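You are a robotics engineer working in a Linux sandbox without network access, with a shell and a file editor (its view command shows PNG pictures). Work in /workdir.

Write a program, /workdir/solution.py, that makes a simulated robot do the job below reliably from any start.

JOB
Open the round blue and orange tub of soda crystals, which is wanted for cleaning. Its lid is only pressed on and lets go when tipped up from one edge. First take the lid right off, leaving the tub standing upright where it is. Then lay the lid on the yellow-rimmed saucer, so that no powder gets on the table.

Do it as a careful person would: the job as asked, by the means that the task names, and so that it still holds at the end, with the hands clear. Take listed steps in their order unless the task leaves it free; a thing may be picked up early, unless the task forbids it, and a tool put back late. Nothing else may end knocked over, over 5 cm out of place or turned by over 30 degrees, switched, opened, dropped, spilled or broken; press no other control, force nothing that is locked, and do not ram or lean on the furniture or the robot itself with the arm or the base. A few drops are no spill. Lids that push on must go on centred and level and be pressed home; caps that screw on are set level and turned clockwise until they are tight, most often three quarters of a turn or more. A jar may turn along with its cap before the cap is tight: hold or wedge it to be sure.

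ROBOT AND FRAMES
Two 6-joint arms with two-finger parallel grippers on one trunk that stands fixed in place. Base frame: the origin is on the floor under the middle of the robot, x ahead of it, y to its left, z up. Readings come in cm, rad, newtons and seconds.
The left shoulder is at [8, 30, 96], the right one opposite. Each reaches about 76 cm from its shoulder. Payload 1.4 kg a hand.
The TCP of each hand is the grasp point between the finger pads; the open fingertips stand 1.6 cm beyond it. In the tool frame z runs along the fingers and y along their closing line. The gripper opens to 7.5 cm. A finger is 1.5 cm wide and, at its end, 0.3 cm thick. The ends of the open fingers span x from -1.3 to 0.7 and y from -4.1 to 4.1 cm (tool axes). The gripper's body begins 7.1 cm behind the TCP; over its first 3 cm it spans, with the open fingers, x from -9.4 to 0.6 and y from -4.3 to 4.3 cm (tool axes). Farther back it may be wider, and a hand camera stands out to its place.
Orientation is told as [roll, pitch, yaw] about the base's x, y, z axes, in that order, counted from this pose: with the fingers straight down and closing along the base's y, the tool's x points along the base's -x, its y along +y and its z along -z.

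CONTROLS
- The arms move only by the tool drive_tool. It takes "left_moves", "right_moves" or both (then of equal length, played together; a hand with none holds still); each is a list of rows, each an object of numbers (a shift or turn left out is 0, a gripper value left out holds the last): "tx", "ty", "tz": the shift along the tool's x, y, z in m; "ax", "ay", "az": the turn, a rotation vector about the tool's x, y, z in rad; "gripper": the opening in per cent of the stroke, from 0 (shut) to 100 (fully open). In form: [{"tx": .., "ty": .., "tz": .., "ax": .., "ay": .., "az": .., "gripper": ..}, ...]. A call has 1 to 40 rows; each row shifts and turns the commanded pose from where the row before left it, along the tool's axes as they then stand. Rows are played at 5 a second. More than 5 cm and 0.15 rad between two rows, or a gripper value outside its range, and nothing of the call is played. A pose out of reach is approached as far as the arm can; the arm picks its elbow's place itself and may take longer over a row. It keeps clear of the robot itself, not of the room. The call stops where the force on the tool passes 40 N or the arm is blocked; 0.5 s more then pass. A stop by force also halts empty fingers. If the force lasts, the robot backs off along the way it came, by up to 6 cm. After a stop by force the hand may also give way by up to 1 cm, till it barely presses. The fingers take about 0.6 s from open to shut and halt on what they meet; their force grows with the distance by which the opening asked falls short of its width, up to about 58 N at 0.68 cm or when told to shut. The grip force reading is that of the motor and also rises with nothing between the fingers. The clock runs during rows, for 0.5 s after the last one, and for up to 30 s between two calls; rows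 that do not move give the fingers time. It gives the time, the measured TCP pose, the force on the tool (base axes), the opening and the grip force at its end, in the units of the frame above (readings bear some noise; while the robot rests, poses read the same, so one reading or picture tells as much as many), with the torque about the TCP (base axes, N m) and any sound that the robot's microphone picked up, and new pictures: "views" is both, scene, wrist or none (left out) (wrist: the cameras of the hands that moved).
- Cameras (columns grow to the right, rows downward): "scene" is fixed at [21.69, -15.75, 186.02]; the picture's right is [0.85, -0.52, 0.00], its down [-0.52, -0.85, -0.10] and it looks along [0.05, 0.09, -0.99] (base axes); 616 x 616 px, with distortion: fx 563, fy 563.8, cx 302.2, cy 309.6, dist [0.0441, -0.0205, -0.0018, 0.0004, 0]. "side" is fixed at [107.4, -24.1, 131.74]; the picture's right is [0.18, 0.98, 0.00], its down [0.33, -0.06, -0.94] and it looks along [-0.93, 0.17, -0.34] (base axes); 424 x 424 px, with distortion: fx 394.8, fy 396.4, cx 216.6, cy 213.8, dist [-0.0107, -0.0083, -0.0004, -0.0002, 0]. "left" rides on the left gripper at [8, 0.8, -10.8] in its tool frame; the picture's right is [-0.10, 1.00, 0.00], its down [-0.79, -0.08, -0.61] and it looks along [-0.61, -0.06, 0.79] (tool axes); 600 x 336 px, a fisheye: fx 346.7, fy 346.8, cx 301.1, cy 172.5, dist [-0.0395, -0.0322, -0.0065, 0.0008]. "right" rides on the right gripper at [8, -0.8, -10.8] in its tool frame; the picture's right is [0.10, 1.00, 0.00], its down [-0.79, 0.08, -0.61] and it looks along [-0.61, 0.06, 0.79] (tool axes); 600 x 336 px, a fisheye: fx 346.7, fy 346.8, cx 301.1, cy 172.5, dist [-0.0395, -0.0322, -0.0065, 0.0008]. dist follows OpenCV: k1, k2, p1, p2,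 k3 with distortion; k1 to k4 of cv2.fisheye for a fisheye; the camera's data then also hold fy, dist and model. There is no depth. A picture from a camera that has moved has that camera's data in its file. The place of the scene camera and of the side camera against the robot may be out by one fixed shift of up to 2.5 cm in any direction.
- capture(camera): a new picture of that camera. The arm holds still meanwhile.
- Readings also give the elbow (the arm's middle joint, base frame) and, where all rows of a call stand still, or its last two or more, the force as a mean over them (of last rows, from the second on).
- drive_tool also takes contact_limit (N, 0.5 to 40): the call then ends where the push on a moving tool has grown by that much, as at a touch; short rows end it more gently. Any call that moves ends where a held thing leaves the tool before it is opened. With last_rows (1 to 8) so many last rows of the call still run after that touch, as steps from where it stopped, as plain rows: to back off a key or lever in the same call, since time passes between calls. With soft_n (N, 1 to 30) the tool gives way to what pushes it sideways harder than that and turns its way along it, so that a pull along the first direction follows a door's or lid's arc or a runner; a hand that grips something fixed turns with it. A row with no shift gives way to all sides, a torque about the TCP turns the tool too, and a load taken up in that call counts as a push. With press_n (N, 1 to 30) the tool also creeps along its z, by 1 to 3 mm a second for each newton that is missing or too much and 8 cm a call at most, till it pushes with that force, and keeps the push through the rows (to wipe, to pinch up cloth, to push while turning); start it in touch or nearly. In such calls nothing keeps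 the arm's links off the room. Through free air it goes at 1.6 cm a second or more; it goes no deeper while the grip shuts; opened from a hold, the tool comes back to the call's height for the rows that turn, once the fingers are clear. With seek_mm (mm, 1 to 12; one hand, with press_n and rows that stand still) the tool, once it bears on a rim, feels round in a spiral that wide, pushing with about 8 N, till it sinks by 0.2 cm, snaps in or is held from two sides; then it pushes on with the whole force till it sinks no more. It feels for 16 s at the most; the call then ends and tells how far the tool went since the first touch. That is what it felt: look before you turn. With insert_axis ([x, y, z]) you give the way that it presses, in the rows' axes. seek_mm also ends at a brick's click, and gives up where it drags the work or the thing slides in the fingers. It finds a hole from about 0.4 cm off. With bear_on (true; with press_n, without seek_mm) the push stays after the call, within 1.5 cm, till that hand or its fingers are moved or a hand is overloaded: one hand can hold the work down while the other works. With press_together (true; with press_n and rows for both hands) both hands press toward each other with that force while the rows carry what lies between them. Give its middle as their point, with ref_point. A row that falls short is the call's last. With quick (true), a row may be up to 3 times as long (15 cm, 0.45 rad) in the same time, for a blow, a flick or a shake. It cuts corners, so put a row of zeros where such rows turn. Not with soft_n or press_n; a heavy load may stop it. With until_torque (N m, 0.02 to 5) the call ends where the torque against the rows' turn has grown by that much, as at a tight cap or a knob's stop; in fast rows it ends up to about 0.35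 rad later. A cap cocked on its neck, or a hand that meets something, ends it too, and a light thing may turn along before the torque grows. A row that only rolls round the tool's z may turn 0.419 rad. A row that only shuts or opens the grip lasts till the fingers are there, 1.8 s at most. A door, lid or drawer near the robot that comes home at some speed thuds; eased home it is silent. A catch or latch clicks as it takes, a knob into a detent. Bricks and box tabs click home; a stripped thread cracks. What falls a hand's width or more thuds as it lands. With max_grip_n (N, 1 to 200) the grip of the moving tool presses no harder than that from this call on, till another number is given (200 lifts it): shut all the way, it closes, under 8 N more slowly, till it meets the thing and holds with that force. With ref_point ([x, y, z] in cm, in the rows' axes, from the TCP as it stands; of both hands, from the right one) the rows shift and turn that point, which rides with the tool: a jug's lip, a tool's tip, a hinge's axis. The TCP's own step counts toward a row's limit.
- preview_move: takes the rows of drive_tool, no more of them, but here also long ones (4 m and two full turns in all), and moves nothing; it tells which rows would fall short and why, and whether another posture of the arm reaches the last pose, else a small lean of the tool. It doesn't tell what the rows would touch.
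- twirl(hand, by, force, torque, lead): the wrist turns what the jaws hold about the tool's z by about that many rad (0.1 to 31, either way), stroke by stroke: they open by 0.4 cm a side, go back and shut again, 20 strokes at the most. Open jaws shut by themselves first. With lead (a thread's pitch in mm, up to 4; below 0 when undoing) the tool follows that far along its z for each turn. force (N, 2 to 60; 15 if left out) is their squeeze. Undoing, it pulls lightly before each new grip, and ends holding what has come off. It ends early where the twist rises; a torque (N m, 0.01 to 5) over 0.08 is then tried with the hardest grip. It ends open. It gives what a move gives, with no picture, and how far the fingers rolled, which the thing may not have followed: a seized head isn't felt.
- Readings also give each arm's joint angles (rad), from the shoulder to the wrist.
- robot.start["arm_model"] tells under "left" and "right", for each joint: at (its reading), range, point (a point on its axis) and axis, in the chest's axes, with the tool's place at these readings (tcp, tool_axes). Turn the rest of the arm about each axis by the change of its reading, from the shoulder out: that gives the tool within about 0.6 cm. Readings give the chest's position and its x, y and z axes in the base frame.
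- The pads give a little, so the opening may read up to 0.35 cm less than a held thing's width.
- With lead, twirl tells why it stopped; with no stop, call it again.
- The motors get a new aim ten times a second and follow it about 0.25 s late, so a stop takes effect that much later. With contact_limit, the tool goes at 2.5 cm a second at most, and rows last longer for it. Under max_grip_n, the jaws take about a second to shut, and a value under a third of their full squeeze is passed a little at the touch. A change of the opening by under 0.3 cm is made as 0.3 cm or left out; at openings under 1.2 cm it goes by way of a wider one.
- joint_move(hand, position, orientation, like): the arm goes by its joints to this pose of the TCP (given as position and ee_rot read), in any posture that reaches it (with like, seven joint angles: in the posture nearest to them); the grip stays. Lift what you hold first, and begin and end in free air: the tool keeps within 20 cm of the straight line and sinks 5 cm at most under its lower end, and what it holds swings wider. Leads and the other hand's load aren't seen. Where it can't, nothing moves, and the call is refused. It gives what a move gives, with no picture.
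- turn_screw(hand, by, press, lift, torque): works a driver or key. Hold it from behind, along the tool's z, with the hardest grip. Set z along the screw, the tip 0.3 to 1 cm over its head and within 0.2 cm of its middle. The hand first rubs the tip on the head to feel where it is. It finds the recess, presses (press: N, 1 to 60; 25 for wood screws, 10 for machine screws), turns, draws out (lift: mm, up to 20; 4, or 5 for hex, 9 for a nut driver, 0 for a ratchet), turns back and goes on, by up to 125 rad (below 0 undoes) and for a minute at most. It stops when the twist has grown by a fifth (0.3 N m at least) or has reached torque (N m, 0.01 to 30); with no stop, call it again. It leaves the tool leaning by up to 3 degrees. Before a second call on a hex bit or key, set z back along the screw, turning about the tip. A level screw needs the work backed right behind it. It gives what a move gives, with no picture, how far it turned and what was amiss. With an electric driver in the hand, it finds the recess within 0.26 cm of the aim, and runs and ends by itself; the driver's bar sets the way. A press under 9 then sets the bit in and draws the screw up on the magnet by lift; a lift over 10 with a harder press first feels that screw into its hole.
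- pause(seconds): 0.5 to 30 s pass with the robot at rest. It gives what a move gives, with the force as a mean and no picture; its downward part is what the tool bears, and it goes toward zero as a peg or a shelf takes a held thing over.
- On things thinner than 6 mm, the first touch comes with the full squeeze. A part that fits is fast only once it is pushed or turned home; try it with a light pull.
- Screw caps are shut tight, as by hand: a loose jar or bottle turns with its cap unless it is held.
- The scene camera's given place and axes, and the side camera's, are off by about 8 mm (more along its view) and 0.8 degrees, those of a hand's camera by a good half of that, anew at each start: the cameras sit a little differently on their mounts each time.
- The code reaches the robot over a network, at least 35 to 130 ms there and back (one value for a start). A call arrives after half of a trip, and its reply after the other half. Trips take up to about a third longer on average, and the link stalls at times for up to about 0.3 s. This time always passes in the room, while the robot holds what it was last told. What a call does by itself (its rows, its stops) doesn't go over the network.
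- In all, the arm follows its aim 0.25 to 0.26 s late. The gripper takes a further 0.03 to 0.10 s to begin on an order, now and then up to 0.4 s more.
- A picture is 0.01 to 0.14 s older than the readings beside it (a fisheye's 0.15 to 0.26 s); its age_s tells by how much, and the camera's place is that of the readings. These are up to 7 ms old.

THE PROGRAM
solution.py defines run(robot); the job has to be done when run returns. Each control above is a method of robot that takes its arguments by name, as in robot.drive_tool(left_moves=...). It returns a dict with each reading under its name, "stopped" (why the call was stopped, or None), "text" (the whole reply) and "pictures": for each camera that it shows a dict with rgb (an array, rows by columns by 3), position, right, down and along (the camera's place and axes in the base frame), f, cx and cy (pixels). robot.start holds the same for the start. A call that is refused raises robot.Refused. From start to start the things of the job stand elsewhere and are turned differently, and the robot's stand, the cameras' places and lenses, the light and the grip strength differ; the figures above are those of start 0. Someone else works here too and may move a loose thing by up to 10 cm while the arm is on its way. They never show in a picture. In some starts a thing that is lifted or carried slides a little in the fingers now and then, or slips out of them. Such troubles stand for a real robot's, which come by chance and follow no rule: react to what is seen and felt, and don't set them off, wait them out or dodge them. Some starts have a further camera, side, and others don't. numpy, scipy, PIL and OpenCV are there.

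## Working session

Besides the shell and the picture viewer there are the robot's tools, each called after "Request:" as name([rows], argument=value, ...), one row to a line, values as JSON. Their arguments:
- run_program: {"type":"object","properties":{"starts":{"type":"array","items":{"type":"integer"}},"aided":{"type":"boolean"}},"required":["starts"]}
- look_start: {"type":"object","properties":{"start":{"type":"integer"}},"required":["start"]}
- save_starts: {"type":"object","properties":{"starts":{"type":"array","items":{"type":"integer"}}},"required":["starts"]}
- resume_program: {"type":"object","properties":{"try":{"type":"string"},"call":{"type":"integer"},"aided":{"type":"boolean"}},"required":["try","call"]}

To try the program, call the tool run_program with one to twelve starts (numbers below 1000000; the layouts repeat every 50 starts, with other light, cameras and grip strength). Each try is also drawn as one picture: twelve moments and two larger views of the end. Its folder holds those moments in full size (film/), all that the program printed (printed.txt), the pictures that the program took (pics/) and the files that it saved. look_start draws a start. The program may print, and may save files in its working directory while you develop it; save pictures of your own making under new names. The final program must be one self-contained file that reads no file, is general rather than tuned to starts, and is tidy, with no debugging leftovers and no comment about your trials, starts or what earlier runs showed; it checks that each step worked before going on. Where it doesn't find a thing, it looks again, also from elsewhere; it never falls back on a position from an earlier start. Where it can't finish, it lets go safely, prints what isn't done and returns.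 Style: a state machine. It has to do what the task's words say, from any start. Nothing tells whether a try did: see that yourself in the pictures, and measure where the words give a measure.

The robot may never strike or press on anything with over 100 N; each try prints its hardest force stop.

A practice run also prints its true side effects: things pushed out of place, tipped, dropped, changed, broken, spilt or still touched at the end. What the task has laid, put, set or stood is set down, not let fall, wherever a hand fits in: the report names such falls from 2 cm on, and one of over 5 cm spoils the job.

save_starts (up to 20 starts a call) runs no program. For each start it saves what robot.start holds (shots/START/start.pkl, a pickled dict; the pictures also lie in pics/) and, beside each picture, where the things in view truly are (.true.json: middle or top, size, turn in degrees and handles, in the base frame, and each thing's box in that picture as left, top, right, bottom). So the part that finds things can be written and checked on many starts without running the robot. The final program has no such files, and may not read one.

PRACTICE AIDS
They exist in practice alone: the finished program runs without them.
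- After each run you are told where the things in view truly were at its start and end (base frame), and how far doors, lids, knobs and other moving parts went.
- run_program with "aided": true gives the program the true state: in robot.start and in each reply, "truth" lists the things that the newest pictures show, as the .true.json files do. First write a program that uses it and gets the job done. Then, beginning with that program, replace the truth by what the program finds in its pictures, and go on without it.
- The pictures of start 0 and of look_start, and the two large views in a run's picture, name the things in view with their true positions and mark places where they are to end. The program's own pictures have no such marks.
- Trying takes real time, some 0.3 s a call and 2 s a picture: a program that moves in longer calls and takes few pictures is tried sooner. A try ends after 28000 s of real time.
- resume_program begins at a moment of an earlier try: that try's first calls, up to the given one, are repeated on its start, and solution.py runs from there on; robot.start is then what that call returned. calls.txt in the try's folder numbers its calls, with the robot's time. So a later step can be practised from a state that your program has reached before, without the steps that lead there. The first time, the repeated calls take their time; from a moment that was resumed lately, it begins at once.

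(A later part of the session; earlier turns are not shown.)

Request:
run_program(starts=[500,501,502,503,506,507,508,511,513,516,518,520], aided=true)

```text
start 500: the program ran to its end; ended at 147 s after 100 calls; force stops 0; side effects: none; picture: runs/054_start500/film.png
truly, at the start (base frame, cm): soda crystals tub middle [42.8, -0.7, 94.0], turned -33.0 degrees; lid middle [42.8, -0.7, 99.2], turned -33.0 degrees; saucer middle [39.6, 17.7, 89.5], turned 117.0 degrees; monitor power button middle [40.8, -76.6, 103.6], slid to -0.0 (shut 0.0, open 0.2); round stool seat middle [9.0, -51.0, 64.3], turned to -0.0 degrees (shut -1350.0, open 4050.0); ramekin middle [65.0, -31.8, 90.9], turned -90.0 degrees
truly, at the end (base frame, cm): soda crystals tub middle [43.6, -0.7, 94.0], turned -36.0 degrees; lid middle [38.9, 17.2, 90.8], turned -58.0 degrees; saucer middle [39.9, 18.1, 89.5], turned 116.0 degrees; ramekin middle [65.0, -31.8, 90.9], turned -90.0 degrees
truly, parts that move: monitor power button slides from 0 (shut) to 2 (open) mm: -0 at the start, -0 to -0 on the way, -0 at the end; round stool seat turns from -1350 (shut) to 4050 (open) degrees: -0 at the start, -0 to -0 on the way, -0 at the end
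! Q12- Q16+ lid off 1.3 z90.8 t6 n100

start 501: the program ran to its end; ended at 119 s after 77 calls; force stops 0; side effects: none; picture: runs/054_start501/film.png
truly, at the start (base frame, cm): soda crystals tub middle [47.8, -18.1, 94.0], turned 87.0 degrees; lid middle [47.8, -18.1, 99.2], turned 87.0 degrees; saucer middle [40.7, 16.2, 89.5], turned 47.0 degrees; ramekin middle [53.0, -42.0, 90.9], turned -90.0 degrees; monitor power button middle [40.8, -81.6, 103.6], slid to -0.0 (shut 0.0, open 0.2); round stool seat middle [9.0, -56.0, 64.3], turned to -0.0 degrees (shut -1350.0, open 4050.0)
truly, at the end (base frame, cm): soda crystals tub middle [48.4, -18.0, 94.0], turned 86.0 degrees; lid middle [39.9, 15.6, 90.8], turned 98.0 degrees; saucer middle [40.8, 16.4, 89.5], turned 47.0 degrees; ramekin middle [53.0, -42.0, 90.9], turned -90.0 degrees; monitor power button middle [40.8, -81.6, 103.6], slid to -0.0 (shut 0.0, open 0.2)
truly, parts that move: monitor power button slides from 0 (shut) to 2 (open) mm: -0 at the start, -0 to -0 on the way, -0 at the end; round stool seat turns from -1350 (shut) to 4050 (open) degrees: -0 at the start, -0 to -0 on the way, -0 at the end
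! Q12+ lid off 1.2 z90.8 t7 n77

start 502: the program ran to its end; ended at 167 s after 112 calls; force stops 0; side effects: none; picture: runs/054_start502/film.png
truly, at the start (base frame, cm): soda crystals tub middle [67.5, -23.2, 94.0], turned -27.0 degrees; lid middle [67.5, -23.2, 99.2], turned -27.0 degrees; saucer middle [58.6, -0.1, 89.5], turned 140.0 degrees; round stool seat middle [14.0, -61.0, 64.3], turned to -0.0 degrees (shut -1350.0, open 4050.0)
truly, at the end (base frame, cm): soda crystals tub middle [66.9, -22.8, 94.0], turned -26.0 degrees; lid middle [57.8, 0.9, 90.8], turned -31.0 degrees; saucer middle [58.6, -0.2, 89.5], turned 138.0 degrees
truly, parts that move: round stool seat turns from -1350 (shut) to 4050 (open) degrees: -0 at the start, -0 to -0 on the way, -0 at the end
! pry: stopped in row 1 (left hand): the arm was blocked (hand on s
! E lid off 1.4 z90.8 t6 n112

start 503: the program ran to its end; ended at 172 s after 115 calls; force stops 0; side effects: none; picture: runs/054_start503/film.png
truly, at the start (base frame, cm): soda crystals tub middle [68.9, -20.8, 94.0], turned -126.0 degrees; lid middle [68.9, -20.8, 99.2], turned -126.0 degrees; saucer middle [64.4, -1.7, 89.5], turned -156.0 degrees; round stool seat middle [14.0, -61.0, 64.3], turned to -0.0 degrees (shut -1350.0, open 4050.0)
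truly, at the end (base frame, cm): soda crystals tub middle [68.6, -20.2, 94.0], turned -123.0 degrees; lid middle [63.5, -0.8, 90.7], turned -95.0 degrees; saucer middle [64.4, -1.6, 89.5], turned -155.0 degrees
truly, parts that move: round stool seat turns from -1350 (shut) to 4050 (open) degrees: -0 at the start, -0 to -0 on the way, -0 at the end
! E Q10+ lid off 1.2 z90.7 t5 n115

start 506: the program ran to its end; ended at 149 s after 100 calls; force stops 0; side effects: none; picture: runs/054_start506/film.png
truly, at the start (base frame, cm): soda crystals tub middle [67.5, 12.7, 94.0], turned 80.0 degrees; lid middle [67.5, 12.7, 99.2], turned 80.0 degrees; saucer middle [67.7, -16.4, 89.5], turned 178.0 degrees; patterned cushion middle [45.0, 51.8, 81.5]; backed stool seat middle [51.6, 45.3, 68.7], turned to -0.0 degrees (shut -1350.0, open 4050.0)
truly, at the end (base frame, cm): soda crystals tub middle [66.9, 12.5, 94.0], turned 75.0 degrees; lid middle [67.3, -17.0, 90.8], turned 96.0 degrees; saucer middle [68.3, -16.3, 89.5], turned 178.0 degrees; patterned cushion middle [45.0, 51.8, 81.5]
truly, parts that move: backed stool seat turns from -1350 (shut) to 4050 (open) degrees: -0 at the start, -0 to -0 on the way, -0 at the end
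! E Q12+ lid off 1.2 z90.8 t6 n100

start 507: the program ran to its end; ended at 122 s after 79 calls; force stops 0; side effects: none; picture: runs/054_start507/film.png
truly, at the start (base frame, cm): soda crystals tub middle [51.2, -11.1, 94.0], turned 83.0 degrees; lid middle [51.2, -11.1, 99.2], turned 83.0 degrees; saucer middle [48.0, 12.2, 89.5], turned -131.0 degrees; ramekin middle [66.3, -42.0, 90.9], turned -90.0 degrees; round stool seat middle [14.0, -56.0, 64.3], turned to -0.0 degrees (shut -1350.0, open 4050.0)
truly, at the end (base frame, cm): soda crystals tub middle [51.6, -11.6, 94.0], turned 81.0 degrees; lid middle [46.3, 12.0, 90.8], turned 169.0 degrees; saucer middle [47.9, 12.3, 89.5], turned -130.0 degrees; ramekin middle [66.3, -42.0, 90.9], turned -90.0 degrees
truly, parts that move: round stool seat turns from -1350 (shut) to 4050 (open) degrees: -0 at the start, -0 to -0 on the way, -0 at the end
! Q12+ lid off 1.6 z90.8 t8 n79

start 508: the program ran to its end; ended at 124 s after 79 calls; force stops 0; side effects: none; picture: runs/054_start508/film.png
truly, at the start (base frame, cm): soda crystals tub middle [52.5, -17.9, 94.0], turned -50.0 degrees; lid middle [52.5, -17.9, 99.2], turned -50.0 degrees; saucer middle [38.8, 21.9, 89.5], turned -80.0 degrees; monitor power button middle [40.8, -76.6, 103.6], slid to -0.0 (shut 0.0, open 0.2); round stool seat middle [9.0, -51.0, 64.3], turned to -0.0 degrees (shut -1350.0, open 4050.0)
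truly, at the end (base frame, cm): soda crystals tub middle [53.0, -17.7, 94.0], turned -51.0 degrees; lid middle [38.3, 21.2, 90.8], turned -29.0 degrees; saucer middle [39.3, 22.4, 89.5], turned -81.0 degrees; monitor power button middle [40.8, -76.6, 103.6], slid to -0.0 (shut 0.0, open 0.2); ramekin middle [65.0, -32.8, 90.9], turned -90.0 degrees
truly, parts that move: monitor power button slides from 0 (shut) to 2 (open) mm: -0 at the start, -0 to -0 on the way, -0 at the end; round stool seat turns from -1350 (shut) to 4050 (open) degrees: -0 at the start, -0 to -0 on the way, -0 at the end
! Q12+ lid off 1.6 z90.8 t9 n79

start 511: the program ran to its end; ended at 122 s after 79 calls; force stops 0; side effects: none; picture: runs/054_start511/film.png
truly, at the start (base frame, cm): soda crystals tub middle [64.7, -3.2, 94.0], turned 8.0 degrees; lid middle [64.7, -3.2, 99.2], turned 8.0 degrees; saucer middle [60.7, 25.0, 89.5], turned -3.0 degrees; monitor power button middle [40.8, -76.6, 103.6], slid to -0.0 (shut 0.0, open 0.2); round stool seat middle [9.0, -51.0, 64.3], turned to -0.0 degrees (shut -1350.0, open 4050.0)
truly, at the end (base frame, cm): soda crystals tub middle [65.1, -3.5, 94.0], turned 5.0 degrees; lid middle [60.6, 24.8, 90.8], turned 70.0 degrees; saucer middle [61.9, 24.8, 89.5], turned -3.0 degrees
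truly, parts that move: monitor power button slides from 0 (shut) to 2 (open) mm: -0 at the start, -0 to -0 on the way, -0 at the end; round stool seat turns from -1350 (shut) to 4050 (open) degrees: -0 at the start, -0 to -0 on the way, -0 at the end
! Q12+ lid off 1.3 z90.8 t7 n79

start 513: the program ran to its end; ended at 137 s after 98 calls; force stops 0; side effects: none; picture: runs/054_start513/film.png
truly, at the start (base frame, cm): soda crystals tub middle [52.3, -12.6, 94.0], turned -46.0 degrees; lid middle [52.3, -12.6, 99.2], turned -46.0 degrees; saucer middle [49.4, 11.9, 89.5], turned -53.0 degrees; ramekin middle [61.9, -37.0, 90.9], turned -90.0 degrees; round stool seat middle [14.0, -51.0, 64.3], turned to -0.0 degrees (shut -1350.0, open 4050.0)
truly, at the end (base frame, cm): soda crystals tub middle [53.6, -12.8, 94.0], turned -51.0 degrees; lid middle [47.0, 11.6, 90.7], turned -33.0 degrees; saucer middle [48.1, 11.6, 89.5], turned -55.0 degrees; ramekin middle [61.9, -37.0, 90.9], turned -90.0 degrees
truly, parts that move: round stool seat turns from -1350 (shut) to 4050 (open) degrees: -0 at the start, -0 to -0 on the way, -0 at the end
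! Q12- Q16+ lid off 1.1 z90.7 t6 n98

start 516: the program ran to its end; ended at 199 s after 135 calls; force stops 0; side effects: none; picture: runs/054_start516/film.png
truly, at the start (base frame, cm): soda crystals tub middle [51.2, -13.6, 94.0], turned 134.0 degrees; lid middle [51.2, -13.6, 99.2], turned 134.0 degrees; saucer middle [53.3, 18.4, 89.5], turned -50.0 degrees; round stool seat middle [19.0, -56.0, 64.3], turned to -0.0 degrees (shut -1350.0, open 4050.0); ramekin middle [67.3, -42.0, 90.9], turned -90.0 degrees
truly, at the end (base frame, cm): soda crystals tub middle [52.5, -14.0, 94.0], turned 135.0 degrees; lid middle [52.4, 17.7, 90.8], turned 121.0 degrees; saucer middle [53.4, 18.5, 89.5], turned -51.0 degrees; ramekin middle [67.3, -42.0, 90.9], turned -90.0 degrees
truly, parts that move: round stool seat turns from -1350 (shut) to 4050 (open) degrees: -0 at the start, -0 to -0 on the way, -0 at the end
! free: the lid does not come off
! Q12+ Q16+ lid off 1.3 z90.8 t7 n135

start 518: the program ran to its end; ended at 127 s after 79 calls; force stops 0; side effects: none; picture: runs/054_start518/film.png
truly, at the start (base frame, cm): soda crystals tub middle [54.3, -4.6, 94.0], turned -77.0 degrees; lid middle [54.3, -4.6, 99.2], turned -77.0 degrees; saucer middle [66.5, 24.0, 89.5], turned 155.0 degrees; round stool seat middle [14.0, -51.0, 64.3], turned to -0.0 degrees (shut -1350.0, open 4050.0); ramekin middle [70.0, -28.5, 90.9], turned -90.0 degrees
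truly, at the end (base frame, cm): soda crystals tub middle [54.7, -4.8, 94.0], turned -80.0 degrees; lid middle [65.7, 24.7, 90.7], turned -51.0 degrees; saucer middle [66.5, 23.9, 89.5], turned 155.0 degrees; ramekin middle [70.0, -28.5, 90.9], turned -90.0 degrees
truly, parts that move: round stool seat turns from -1350 (shut) to 4050 (open) degrees: -0 at the start, -0 to -0 on the way, -0 at the end
! Q12+ lid off 1.1 z90.7 t5 n79

start 520: the program ran to its end; ended at 189 s after 140 calls; force stops 0; side effects: none; picture: runs/054_start520/film.png
truly, at the start (base frame, cm): soda crystals tub middle [54.6, -16.8, 94.0], turned 36.0 degrees; lid middle [54.6, -16.8, 99.2], turned 36.0 degrees; saucer middle [59.3, 23.1, 89.5], turned -125.0 degrees; round stool seat middle [14.0, -51.0, 64.3], turned to -0.0 degrees (shut -1350.0, open 4050.0); ramekin middle [70.0, -31.4, 90.9], turned -90.0 degrees
truly, at the end (base frame, cm): soda crystals tub middle [53.5, -15.6, 94.0], turned 38.0 degrees; lid middle [58.4, 22.6, 90.7], turned 80.0 degrees; saucer middle [59.6, 23.3, 89.5], turned -122.0 degrees; ramekin middle [70.0, -31.4, 90.9], turned -90.0 degrees
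truly, parts that move: round stool seat turns from -1350 (shut) to 4050 (open) degrees: -0 at the start, -0 to -0 on the way, -0 at the end
! Q12- Q16- E Q20+ lid off 1.4 z90.7 t7 n140
```

```bash
cd /workdir; ls; cat mk.sh; cat pl.sh; ls runs | tail -20; wc -l src/*.py solution.py
```

```text
__pycache__
dev
mk.sh
mont.py
pics
pl.sh
pl2.sh
runs
sheet.py
shots
show.py
solution.py
src
src_old1
src_v1
src_v10
src_v11
src_v12
src_v2
src_v3
src_v4
src_v5
src_v6
src_v7
src_v8
src_v9
start0
tab.py
v
#!/bin/sh
# mk.sh [extra files]: build solution.py; no extras = the final form
cd /workdir && cat src/a_head.py src/b_vis.py src/c_kin.py src/d_plan.py src/e_job.py "$@" > solution.py && python3 -m py_compile solution.py && wc -l solution.py
#!/bin/sh
# pl.sh RUN_START [pattern] [width]: compact log, e.g. pl.sh 17_4
d=/workdir/runs/$(printf %03d ${1%_*})_start${1#*_}; f=$d/log.txt; [ -f $f ] || f=$d/printed.txt
if [ -n "$S" ]; then e='s/ soda\[[^]]*\]t[0-9]*y[-0-9]*//'; else e='s/ sauc\[[^]]*\]t[0-9]*y[-0-9]*//'; fi
sed -e "$e" -e 's/\(\.[0-9][0-9]\)[0-9]*/\1/g' -e 's/  */ /g' -e 's/\[ /[/g' -e 's/ \]/]/g' $f | grep -E "${2:-.}" | cut -c1-${3:-200}
053_start333
053_start356
053_start364
053_start374
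053_start375
053_start404
053_start419
053_start430
054_start500
054_start501
054_start502
054_start503
054_start506
054_start507
054_start508
054_start511
054_start513
054_start516
054_start518
054_start520
   121 src/a_head.py
   368 src/b_vis.py
   263 src/c_kin.py
   251 src/d_plan.py
   443 src/e_job.py
  1562 solution.py
  3008 total
```

```bash
cd /workdir; cat src/a_head.py; cat src/e_job.py
```

```text
"""Open the tub of soda crystals and lay its lid on the saucer.

The tub is wider than a gripper opens, and a hand on the lid only holds the lid shut. So
both hands clamp the tub's wall between their fingertips, and one of them opens its jaws
under the lid's skirt: the lower finger stays on the wall while the upper one tips the lid
up. One hand then pinches the rim of the loose lid, draws it out far enough for a deep grip,
carries it over and lays it down. The fixed cameras give the layout, and the hands' cameras
place each thing in the readings of their own soft arm.

Lengths are in cm, angles in rad, forces in N.
"""
from collections import namedtuple
from contextlib import suppress
from dataclasses import dataclass

import cv2
import numpy as np
from scipy.ndimage import map_coordinates
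from scipy.optimize import least_squares
from scipy.spatial.transform import Rotation

# The things. Heights on the tub count from the top of its lid.
LID_RADIUS, LID_HEIGHT = 5.9, 0.88
RING_INNER, RING_OUTER, RING_DEPTH = 4.3, 4.95, 0.14  # the blue ring printed on the lid
TUB_HEIGHT, TUB_TOP_RADIUS, TUB_FOOT_RADIUS = 11.1, 5.53, 4.99
LABEL_TOP, LABEL_BOTTOM = 1.47, 10.77
SAUCER_RADIUS, SAUCER_HEIGHT = 7.0, 1.9

# The robot.
HANDS = ("left", "right")
JOINTS = [0, 1, 3, 4, 5, 6]
STIFFNESS = np.array([80.0, 80.0, 80.0, 15.0, 15.0, 15.0])  # N m / rad
FRICTION_LAG = np.array([4, 11, 7, 7, 6, 4]) / 1000  # how far a moving joint trails its aim
LEAST_BEND = 0.15  # an elbow that is straighter than this does not follow its aim
STROKE = 7.5
TIP = np.array([-0.15, 0.0, 1.55])  # middle of the fingers' ends, tool axes
TIP_HALF_WIDTH = 0.6
# A finger's outline in the hand camera's view, tool axes, y counted from its pad.
FINGER = np.array([[0.6, 2.24, -5.0], [0.6, 1.55, -3.3], [0.6, 0.76, -1.5], [0.6, 0.26, 1.1],
                   [0.47, 0.15, 1.53], [0.47, 0.0, 1.53], [-0.79, 0.0, 1.3], [-2.55, 0.0, -1.0],
                   [-3.78, 0.0, -3.0]])
# Balls (tool axes, radius) that stand for the fingertips, the camera, the motor and the body.
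HULL = np.array([[*TIP, 1], [8, 0, -10.8, 2.4], [-4.4, 0, -13, 3], [-4.4, 0, -18, 3]]
                + [[x, y, z, 0.3] for x in (0.4, -9.2) for y in (-4, 4) for z in (-7.3, -10)])
# The outline of a lid that is pinched by its rim, tool axes.
HELD_LID = np.array([[6.3 * np.sin(t), y, 4.5 + 6.3 * np.cos(t)]
                     for t in np.linspace(0, 2 * np.pi, 24) for y in (-0.9, 0.9)])
FINGERS_DOWN = np.diag([-1.0, 1.0, -1.0])
UP = np.array([0.0, 0.0, 1.0])

NEAR, FAR = 2.5, 8.0  # how far from its guessed place a hand's camera looks for a thing
MOST_MISMATCH = 4.5  # between where a hand's camera and where a fixed camera puts a thing
ASKEW = 1.3  # a lid that is shifted farther than this lies across the tub's rim
SURVEY_HEIGHT = 95.0  # about the height at which the fixed cameras look for things
MOST_SETBACKS = 8


class Setback(Exception):
    """A step did not work out."""


# ---------------------------------------------------------------- geometry

def unit(v):
    v = np.asarray(v, float)
    return v / np.linalg.norm(v, axis=-1, keepdims=True)


def turn(vector):
    return cv2.Rodrigues(np.asarray(vector, float))[0]


def turn_vector(matrix):
    return Rotation.from_matrix(matrix).as_rotvec()


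def heading(azimuth):
    return np.array([np.cos(azimuth), np.sin(azimuth), 0.0])


def azimuth_of(v):
    return np.arctan2(v[1], v[0])


def level(v):
    return v * [1, 1, 0]


def flat_distance(a, b):
    return float(np.hypot(a[0] - b[0], a[1] - b[1]))


def lattice(xs, ys, zs):
    return np.stack(np.meshgrid(xs, ys, zs), -1).reshape(-1, 3)


def spokes(normal, count):
    """Unit vectors all round the given normal."""
    a = unit(np.cross([0.0, 1.0, 0.0], normal))
    t = np.linspace(0, 2 * np.pi, count, endpoint=False)
    return np.outer(np.cos(t), a) + np.outer(np.sin(t), np.cross(normal, a))


def side_grip(azimuth, dip, side):
    """Tool axes with the fingers one above the other, dipping below the horizontal."""
    z = heading(azimuth) * np.cos(dip) - UP * np.sin(dip)
    y = side * unit(UP - z * z[2])
    return np.column_stack([np.cross(y, z), y, z])


def level_grip(azimuth, dip):
    """Tool axes with the fingers side by side, dipping below the horizontal."""
    z, y = heading(azimuth) * np.cos(dip) - UP * np.sin(dip), heading(azimuth + np.pi / 2)
    return np.column_stack([np.cross(y, z), y, z])


def wall_radius(depth):
    """The tub's radius this far under the top of its lid."""
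    return np.interp(depth, [0.4, TUB_HEIGHT], [TUB_TOP_RADIUS, TUB_FOOT_RADIUS])




# ---------------------------------------------------------------- the job

class Job:
    """The state machine: each state is a method that returns the next one, or None at the end."""

    def __init__(self, robot):
        self.robot = robot
        self.arms = Arms(robot)
        self.layout = None
        self.ways = ()  # the approaches in use
        self.failed = []  # approaches that came to nothing
        self.attempt = 0  # the index of the attempt that is next
        self.squeeze = 0.0
        self.loads = {}  # by how much each arm is aimed into the tub for that squeeze
        self.eased = False
        self.tub_seen = None  # the tub as the working hand's camera last saw it
        self.closed_at = None  # the lid's place in the layout before it was pulled at
        self.seat = None  # where the fingertips took the lid
        self.laying = None
        self.saucer = None  # its place in the readings of the arm that carries the lid
        self.lid_loose = self.lid_off = self.lid_laid = False
        self.setbacks = []

    # ------------------------------------------------------------ moving

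    def top(self, arm):
        """The top of the tub's lid in this arm's readings."""
        return self.layout.tub + arm.offset

    def travel(self, goals, widths=None):
        """Move over the things to these joint angles; an arm without a goal goes home."""
        paths = {}
        for arm in self.arms.both:
            floor = self.top(arm)[2] + 3.5 if self.layout else arm.kin.lowest(arm.home)
            if arm in goals or np.abs(arm.aim - arm.home).max() > 0.05:
                paths[arm] = arm.overhead(goals.get(arm, arm.home), floor)
        if paths:
            self.arms.drive(paths, widths)

    def park(self, swing=0.0):
        """Take both arms home, clear of the things, and swing them outward by this angle."""
        goals = {arm: arm.home + [swing * np.sign(arm.kin.point[0, 1]), 0, 0, 0, 0, 0]
                 for arm in self.arms.both}
        self.travel(goals)
        for arm in goals:
            self.arms.reset(arm)

    def move_to(self, gap, **options):
        """Take the fingertips straight to this distance from the tub's wall."""
        self.arms.drive({way.arm: way.arm.straight(*way.pose(self.top(way.arm), gap))
                         for way in self.ways}, **options)

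    def mend_heights(self):
        """Bring fingertips that are too high or too low to their heights on the tub."""
        self.arms.settle({way.arm: (way.arm.tip + way.slack(self.top(way.arm)) * UP, way.axes)
                          for way in self.ways}, 0.45, pace=0.5)

    def touch(self, gap):
        """Line the fingertips up by sight, then bring them slowly to the wall."""
        for way in self.ways:
            for _ in range(3):
                change = self.find_tub(way.arm, NEAR)
                self.arms.settle({way.arm: way.pose(self.top(way.arm), 1.8)}, 0.4)
                if change < 0.5:
                    break
        self.arms.settle({way.arm: way.pose(self.top(way.arm), 0.9) for way in self.ways}, pace=1.0)
        self.move_to(gap, pace=0.4)
        self.mend_heights()

    def back_off(self, gap):
        """Take the hands from the tub, lowering them first so that a raised lid is not dragged."""
        self.mend_heights()
        self.move_to(gap, pace=1.0)

    def next_attempt(self):
        """The attempt that is next, made gentler for each time that an arm was stopped."""
        attempt, stops = ATTEMPTS[self.attempt], sum("blocked" in s for s in self.setbacks)
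        if stops:
            return attempt._replace(force=ATTEMPTS[0].force * 0.9 ** (stops - 1), lift=0.0)
        return attempt

    def strains(self, loads, attempt):
        """Whether aiming the arms so much farther into the tub is more than one of them bears."""
        return any(arm.kin.strain(arm.q, arm.aim + load, attempt.lag, attempt.force) > 1
                   for arm, load in loads.items())

    def press(self, attempt):
        """Squeeze the tub's wall between the two hands, as hard as asked or as they can."""
        brace, touches = self.ways[1], [way.arm.tip for way in self.ways]
        self.squeeze, self.loads = 0.0, {way.arm: 0.0 for way in self.ways}
        for step in [3.0] * 7 + [1.5, 0.75]:
            force = self.squeeze + step
            loads = {way.arm: force * way.give(way.arm.q) for way in self.ways}
            more = {arm: load - self.loads[arm] for arm, load in loads.items()}
            if force > attempt.squeeze or self.strains(more, attempt):
                continue
            self.arms.drive({arm: [arm.aim + load] for arm, load in more.items()}, rest=0)
            self.squeeze, self.loads = force, loads
            if brace.slack(self.top(brace.arm)) > 0.8:
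                brace.push = level(brace.push)
            if any(flat_distance(way.arm.tip, tip) > 2.2 for way, tip in zip(self.ways, touches)):
                self.relax(pace=3.5)
                raise Setback("the tub slides between the hands")

    def relax(self, pace=1.0):
        """End the squeeze."""
        paths = {arm: [arm.aim - load] for arm, load in self.loads.items()}
        self.arms.drive(paths, pace=pace, rest=0)

    def take_rim(self, arm):
        """Shut the jaws and feel whether the lid is between them."""
        self.arms.grip(arm, 0.0, max_grip_n=GRIP, rest=2)
        if not arm.feels_lid():
            raise Setback("the fingers missed the lid's rim")

    def carry_to(self, arm, tip, axes):
        """Take the lid, held level and clear of the tub, to this pose."""
        self.arms.drive({arm: arm.overhead(arm.angles(tip, axes), self.top(arm)[2] + 2)}, pace=2.0)

    # ------------------------------------------------------------ looking

    def view(self, camera):
        return Picture(self.robot.capture(camera=camera)["pictures"][camera])

    def fixed_views(self):
        return (self.view(c) for c in ("scene", "side") if c in self.robot.start["pictures"])

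    def clear_views(self):
        """Pictures of the fixed cameras with the arms parked, then with them swung aside."""
        for swing in (0.0, 0.3):
            self.park(swing)
            yield from self.fixed_views()

    def adopt(self, layout):
        """Take over a new layout, in which either the lid or the whole tub may have moved."""
        pulled_at = self.lid_loose and self.closed_at is not None
        if pulled_at and ASKEW < flat_distance(layout.tub, self.closed_at) < TUB_TOP_RADIUS:
            layout.seating = Seating.across(level(layout.tub - self.closed_at))
        elif self.layout:
            moved = level(layout.tub - self.layout.tub)
            for arm in self.arms.both:  # the hands' own cameras have followed a small drift
                arm.offset -= moved if np.linalg.norm(moved) < 3.0 else level(arm.offset)
        self.layout = layout

    def find_tub(self, arm, span):
        """Correct the tub's place by the hand's camera; gives the size of the correction."""
        picture, before = arm.picture(), self.top(arm)
        if self.lid_loose and span > NEAR and not self.layout.seating.askew:
            self.layout.seating = read_seating(picture, arm.apparent(before), arm.lean @ UP)
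        top = arm.locate(picture, self.layout.seating.outline, before, span)
        if top is None:
            self.lid_loose |= self.closed_at is not None  # a lid that was pulled at may lie askew
            raise Setback("the tub and its lid are not where they were")
        if flat_distance(top, before) > MOST_MISMATCH:  # the tub has been moved, not the saucer
            self.layout.tub = self.layout.tub + level(top - before)
        arm.offset = top - self.layout.tub
        return np.linalg.norm(top - before)

    def sight(self, plan):
        """Plan the approaches, look at the tub from their lookouts, and plan anew by that."""
        scale = 1 + 0.2 * (len(self.setbacks) % 3)
        for look in range(5):
            self.ways = plan(self.arms.both, self.layout, self.failed)
            goals = {way.arm: way.arm.angles(*way.lookout(self.top(way.arm), scale))
                     for way in self.ways}
            self.travel(goals, {way.arm: way.width if look else STROKE for way in self.ways})
            if max([self.find_tub(way.arm, FAR) for way in self.ways]) < 2.0 and look:
                self.move_to(STANDOFF, widths={way.arm: way.width for way in self.ways}, pace=1.5)
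                return
        raise Setback("the looks at the tub do not agree")

    def tub_at_hand(self, arm):
        """The tub as the camera of a hand that touches it shows it."""
        return fit_outline(arm.picture(), self.layout.seating.outline, arm.apparent(self.top(arm)),
                           arm.lean @ UP)

    def lid_gap(self, arm):
        """How far the lid's near edge stands above its seat on the tub; nan if that is unclear."""
        picture, tub = arm.picture(), self.tub_seen
        body = fit_outline(picture, body_outline, tub.top, tub.normal, slack=0.5, lean=0.04)
        return lid_rise(picture, body) if body.share > 0.5 else np.nan

    # ------------------------------------------------------------ states: loosening the lid

    def survey(self):
        """Find the tub and the saucer."""
        for picture in self.clear_views():
            layout = read_layout(picture, self.layout)
            if layout:
                self.adopt(layout)
                return self.sight_lid if self.lid_loose else self.sight_tub
        raise Setback("the saucer and the tub with its lid are not both in view")

    def sight_tub(self):
        """Bring the hands before the tub's wall, on opposite sides."""
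        self.sight(plan_clamp)
        return self.clamp

    def clamp(self):
        """Take the tub between the two hands."""
        attempt = self.next_attempt()
        self.touch(0.0)
        loads = {way.arm: attempt.squeeze * way.give(way.arm.q) for way in self.ways}
        if self.strains(loads, attempt) and not self.eased:
            return self.ease
        self.press(attempt)
        return self.pry

    def ease(self):
        """Draw the tub a finger's breadth nearer if the arms are too stretched to squeeze it."""
        self.eased, arms = True, [way.arm for way in self.ways]
        self.press(LIGHT_HOLD)
        shift = EASING * unit(level(arms[0].kin.point[0] - self.layout.tub))
        self.arms.drive({arm: [arm.shifted(shift)] for arm in arms}, pace=0.4)
        for arm in arms:
            arm.offset += 0.7 * shift
        self.relax()
        self.back_off(STANDOFF + 0.5)
        return self.sight_tub

    def pry(self):
        """Open the jaws under the lid's skirt so that its edge comes up, and ease it down again."""
        way, attempt = self.ways[0], self.next_attempt()
        self.attempt = (self.attempt + 1) % len(ATTEMPTS)
        arm, clamped, self.closed_at = way.arm, way.arm.aim, None
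        for lift in np.arange(min(attempt.lift, 0.35 * self.squeeze), 0, -0.4):
            lifting = arm.shifted(0.25 * UP) + arm.kin.give(arm.q, lift * UP)
            if arm.kin.strain(arm.q, lifting, attempt.lag, attempt.force) < 1.13:
                self.arms.drive({arm: [lifting]}, {arm: PRY_WIDTH + 0.5}, rest=0)
                break
        self.tub_seen = self.tub_at_hand(arm)
        slack = np.clip(way.slack(self.top(arm)) + 0.3, -0.4, 0.8)
        width = PRY_WIDTH + 0.5 + attempt.stroke + slack
        for further in (0.0, 0.5):
            self.lid_loose = True  # if the stroke is cut short, a pull at the lid has to tell
            self.arms.grip(arm, width + further, rest=0)
            self.lid_loose = self.lid_gap(arm) > 0.14
            if self.lid_loose:
                break
        self.arms.drive({arm: [clamped]}, {arm: PRY_WIDTH}, rest=0)
        return self.unclamp

    def unclamp(self):
        """Let go of the tub; if the lid has held, a harder attempt follows."""
        self.relax()
        self.back_off(STANDOFF + 0.5)
        if self.lid_loose:
            self.ways = ()
            return self.survey
        if self.attempt:
            return self.clamp
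        raise Setback("the lid does not let go")

    # ------------------------------------------------------------ states: moving the lid

    def sight_lid(self):
        """Bring one hand before the loose lid's rim."""
        self.sight(plan_pinch)
        return self.pinch

    def pinch(self):
        """Take the loose lid by as much as it stands out from the tub's wall."""
        way = self.ways[0]
        overhang = min(self.layout.seating.overhang(way.ahead), OVERHANG)
        self.touch(-0.2 - overhang)
        if not self.layout.seating.askew:
            self.closed_at = self.layout.tub
        self.take_rim(way.arm)
        self.seat = way.arm.tip
        return self.free if overhang < OVERHANG - 0.7 else self.lift

    def free(self):
        """Raise the lid a little and see to it that the tub stays behind."""
        way = self.ways[0]
        arm, askew = way.arm, self.layout.seating.askew
        self.tub_seen = self.tub_at_hand(arm)
        for rise, back in ((1.4, 0.0), (1.8, 0.15), (2.2, 0.3), (2.8, 0.3)):
            tip = self.seat + rise * UP - back * way.ahead  # the lower finger must not rub the wall
            self.arms.glide(arm, tip, way.axes, 0.5)
            if arm.tip[2] > self.seat[2] + 1.1 and (askew or self.lid_gap(arm) > 0.5):
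                return self.draw
        self.arms.glide(arm, self.seat, way.axes, 0.5)
        self.lid_loose = False
        raise Setback("the lid does not come off")

    def draw(self):
        """Draw the lid out over the tub's rim and rest it there."""
        way, lid = self.ways[0], self.layout.seating
        arm, back = way.arm, self.seat - level(lid.shift) - OVERHANG * way.ahead
        for tip in (self.seat, back):
            self.arms.glide(arm, tip + DRAW_RISE * UP, way.axes, 0.7)
        self.arms.settle({arm: (back + 0.4 * UP, way.axes)}, 0.3, pace=0.5)
        self.arms.grip(arm, PINCH_WIDTH)
        body = self.tub_seen.top - lid.shift, self.tub_seen.normal
        if not lid.askew and body_shift(arm.picture(), *body, -way.ahead) > OVERHANG / 2:
            self.arms.glide(arm, self.seat, way.axes, 0.5)
            raise Setback("the tub has come along with the lid")
        self.seat = back + (OVERHANG - lid.overhang(way.ahead)) * way.ahead
        return self.regrip

    def regrip(self):
        """Take the lid again, now with the fingers well over and under it."""
        way = self.ways[0]
        arm, deep = way.arm, self.seat - 0.1 * way.ahead - 0.2 * UP
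        for back in (flat_distance(arm.tip, deep), 0.0):
            self.arms.settle({arm: (deep - back * way.ahead, way.axes)}, 0.3, pace=0.7)
        self.take_rim(arm)
        return self.lift

    def lift(self):
        """Take the lid right off the tub."""
        way = self.ways[0]
        way.arm.holds_lid = self.lid_off = True
        self.arms.glide(way.arm, self.seat + CARRY_RISE * UP, way.axes, 0.8)
        return self.carry

    def carry(self):
        """Bring the lid over the saucer as the hand's camera shows it."""
        arm = self.ways[0].arm
        _, self.laying = plan_lay(arm, self.layout, np.sign(arm.axes[2, 1]))
        if self.laying is None:
            raise Setback("the hand cannot get at the saucer")
        self.saucer = self.layout.saucer + arm.offset
        self.carry_to(arm, *self.laying.pose(self.saucer, TUB_HEIGHT - SAUCER_HEIGHT + CARRY_RISE))
        self.arms.glide(arm, *self.laying.pose(self.saucer, 12.0), 1.5)
        for rise, span in ((9.0, FAR), (6.5, NEAR)):
            saucer = arm.locate(arm.picture(), saucer_outline, self.saucer, span)
            if saucer is None:
                raise Setback("the saucer is not where it was")
            self.saucer = saucer
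            self.arms.settle({arm: self.laying.pose(saucer, rise)}, 0.4, pace=1.5)
        self.layout.saucer[:2] = (self.saucer - arm.offset)[:2]
        return self.line_up

    def line_up(self):
        """Tip the lid toward the saucer and centre it as the camera overhead shows the two."""
        arm, ahead, rise = self.ways[0].arm, heading(self.laying.azimuth), 5.4
        normal = unit(UP + LAY_DIP * ahead)
        unseen = "the saucer does not show under the lid"
        for _ in range(4):
            self.arms.settle({arm: self.laying.pose(self.saucer, rise, LAY_DIP)}, 0.3, pace=1.0)
            if not arm.feels_lid():
                raise Setback("the lid has slipped from the fingers")
            stray = lid_stray(self.view("scene"), self.layout.saucer, rise, normal)
            if stray is None and unseen not in self.setbacks:  # after that, the hand's view must do
                raise Setback(unseen)
            if stray is None or np.linalg.norm(stray - LAY_LEAD * ahead) < 0.9:
                return self.lay
            self.saucer = self.saucer - (stray - LAY_LEAD * ahead)
        raise Setback("the lid does not come over the saucer's middle")

    def lay(self):
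        """Set the lid's far edge down on the saucer; whatever stops the hand ends the descent."""
        arm, pose = self.ways[0].arm, self.laying.pose
        with suppress(Setback):
            self.arms.glide(arm, *pose(self.saucer, 2.4, LAY_DIP), 0.5)
        return self.release

    def release(self):
        """Open, and let the lid's near edge slide down off the lower finger."""
        arm, pose = self.ways[0].arm, self.laying.pose
        arm.holds_lid = False
        self.arms.grip(arm, LEAVE_WIDTH)
        for rise, back in LEAVE_PATH:
            self.arms.glide(arm, *pose(self.saucer, rise, LEAVE_DIP, back), 0.5)
        return self.check

    def check(self):
        """See where the lid has come to lie; one that is back on the tub is taken again."""
        self.ways = ()
        for picture in self.clear_views():
            if find_lid(picture, self.layout.tub, UP, 4.0) is not None:
                self.lid_off = False
                return self.survey
            stray = lid_stray(picture, self.layout.saucer, 0.6)
            if stray is not None and np.linalg.norm(stray) < 3.0:
                self.lid_laid = True
                return self.finish
        self.setbacks.append("the lid shows neither on the saucer nor on the tub")
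        return self.finish

    def finish(self):
        """Leave the hands clear of everything."""
        self.park()

    # ------------------------------------------------------------ states: after a setback

    def recover(self):
        """Get the hands clear of the things and begin again with a fresh look."""
        if any(arm.holds_lid and arm.feels_lid() for arm in self.arms.both):
            return self.bring_back
        self.failed += self.ways
        try:
            for way in self.ways:
                way.arm.holds_lid = False
                self.arms.grip(way.arm, way.width)
            if any(way.is_at(self.top(way.arm)) for way in self.ways):
                self.back_off(STANDOFF + OVERHANG * self.lid_loose)
        finally:
            self.ways = ()
        if self.lid_laid or len(self.setbacks) >= MOST_SETBACKS:
            return self.finish
        return self.check if self.lid_off else self.survey

    def bring_back(self):
        """Hold the lid over the tub again and look for the saucer anew."""
        way = self.ways[0]
        self.carry_to(way.arm, self.seat + CARRY_RISE * UP, way.axes)
        if self.setbacks[-2:-1] != self.setbacks[-1:] and len(self.setbacks) < MOST_SETBACKS:
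            for picture in self.fixed_views():
                for disc in find_discs(picture, SURVEY_HEIGHT):
                    saucer = disc.at_height(self.layout.saucer[2])
                    if (flat_distance(saucer, self.layout.tub) > LID_RADIUS + SAUCER_RADIUS - 1
                            and abs(disc.placed(SAUCER_RADIUS)[2] - saucer[2]) < 5):
                        self.layout.saucer = saucer
                        return self.carry
        return self.put_back

    def put_back(self):
        """Rest the lid on the tub, standing out so far that the lower finger misses the rim."""
        way = self.ways[0]
        spare = max(self.layout.seating.overhang(way.ahead) - OVERHANG, 0)
        for rise in (DRAW_RISE, 0.3):
            tip = self.seat - (0.6 - spare) * way.ahead + rise * UP
            self.arms.settle({way.arm: (tip, way.axes)}, 0.3, pace=0.5)
        way.arm.holds_lid = self.lid_off = False
        return self.recover


def run(robot):
    job = Job(robot)
    state = job.survey
    while state is not None:
        try:
            state = state()
        except (Setback, robot.Refused) as setback:
            job.setbacks.append(str(setback))
            state = job.recover if len(job.setbacks) < MOST_SETBACKS + 4 else None
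    if not job.lid_laid:
        undone = "lay the lid" if job.lid_off else "take the lid off the tub and lay it"
        print(f"Not done: {undone} on the saucer ({job.setbacks[-1]}).")
```

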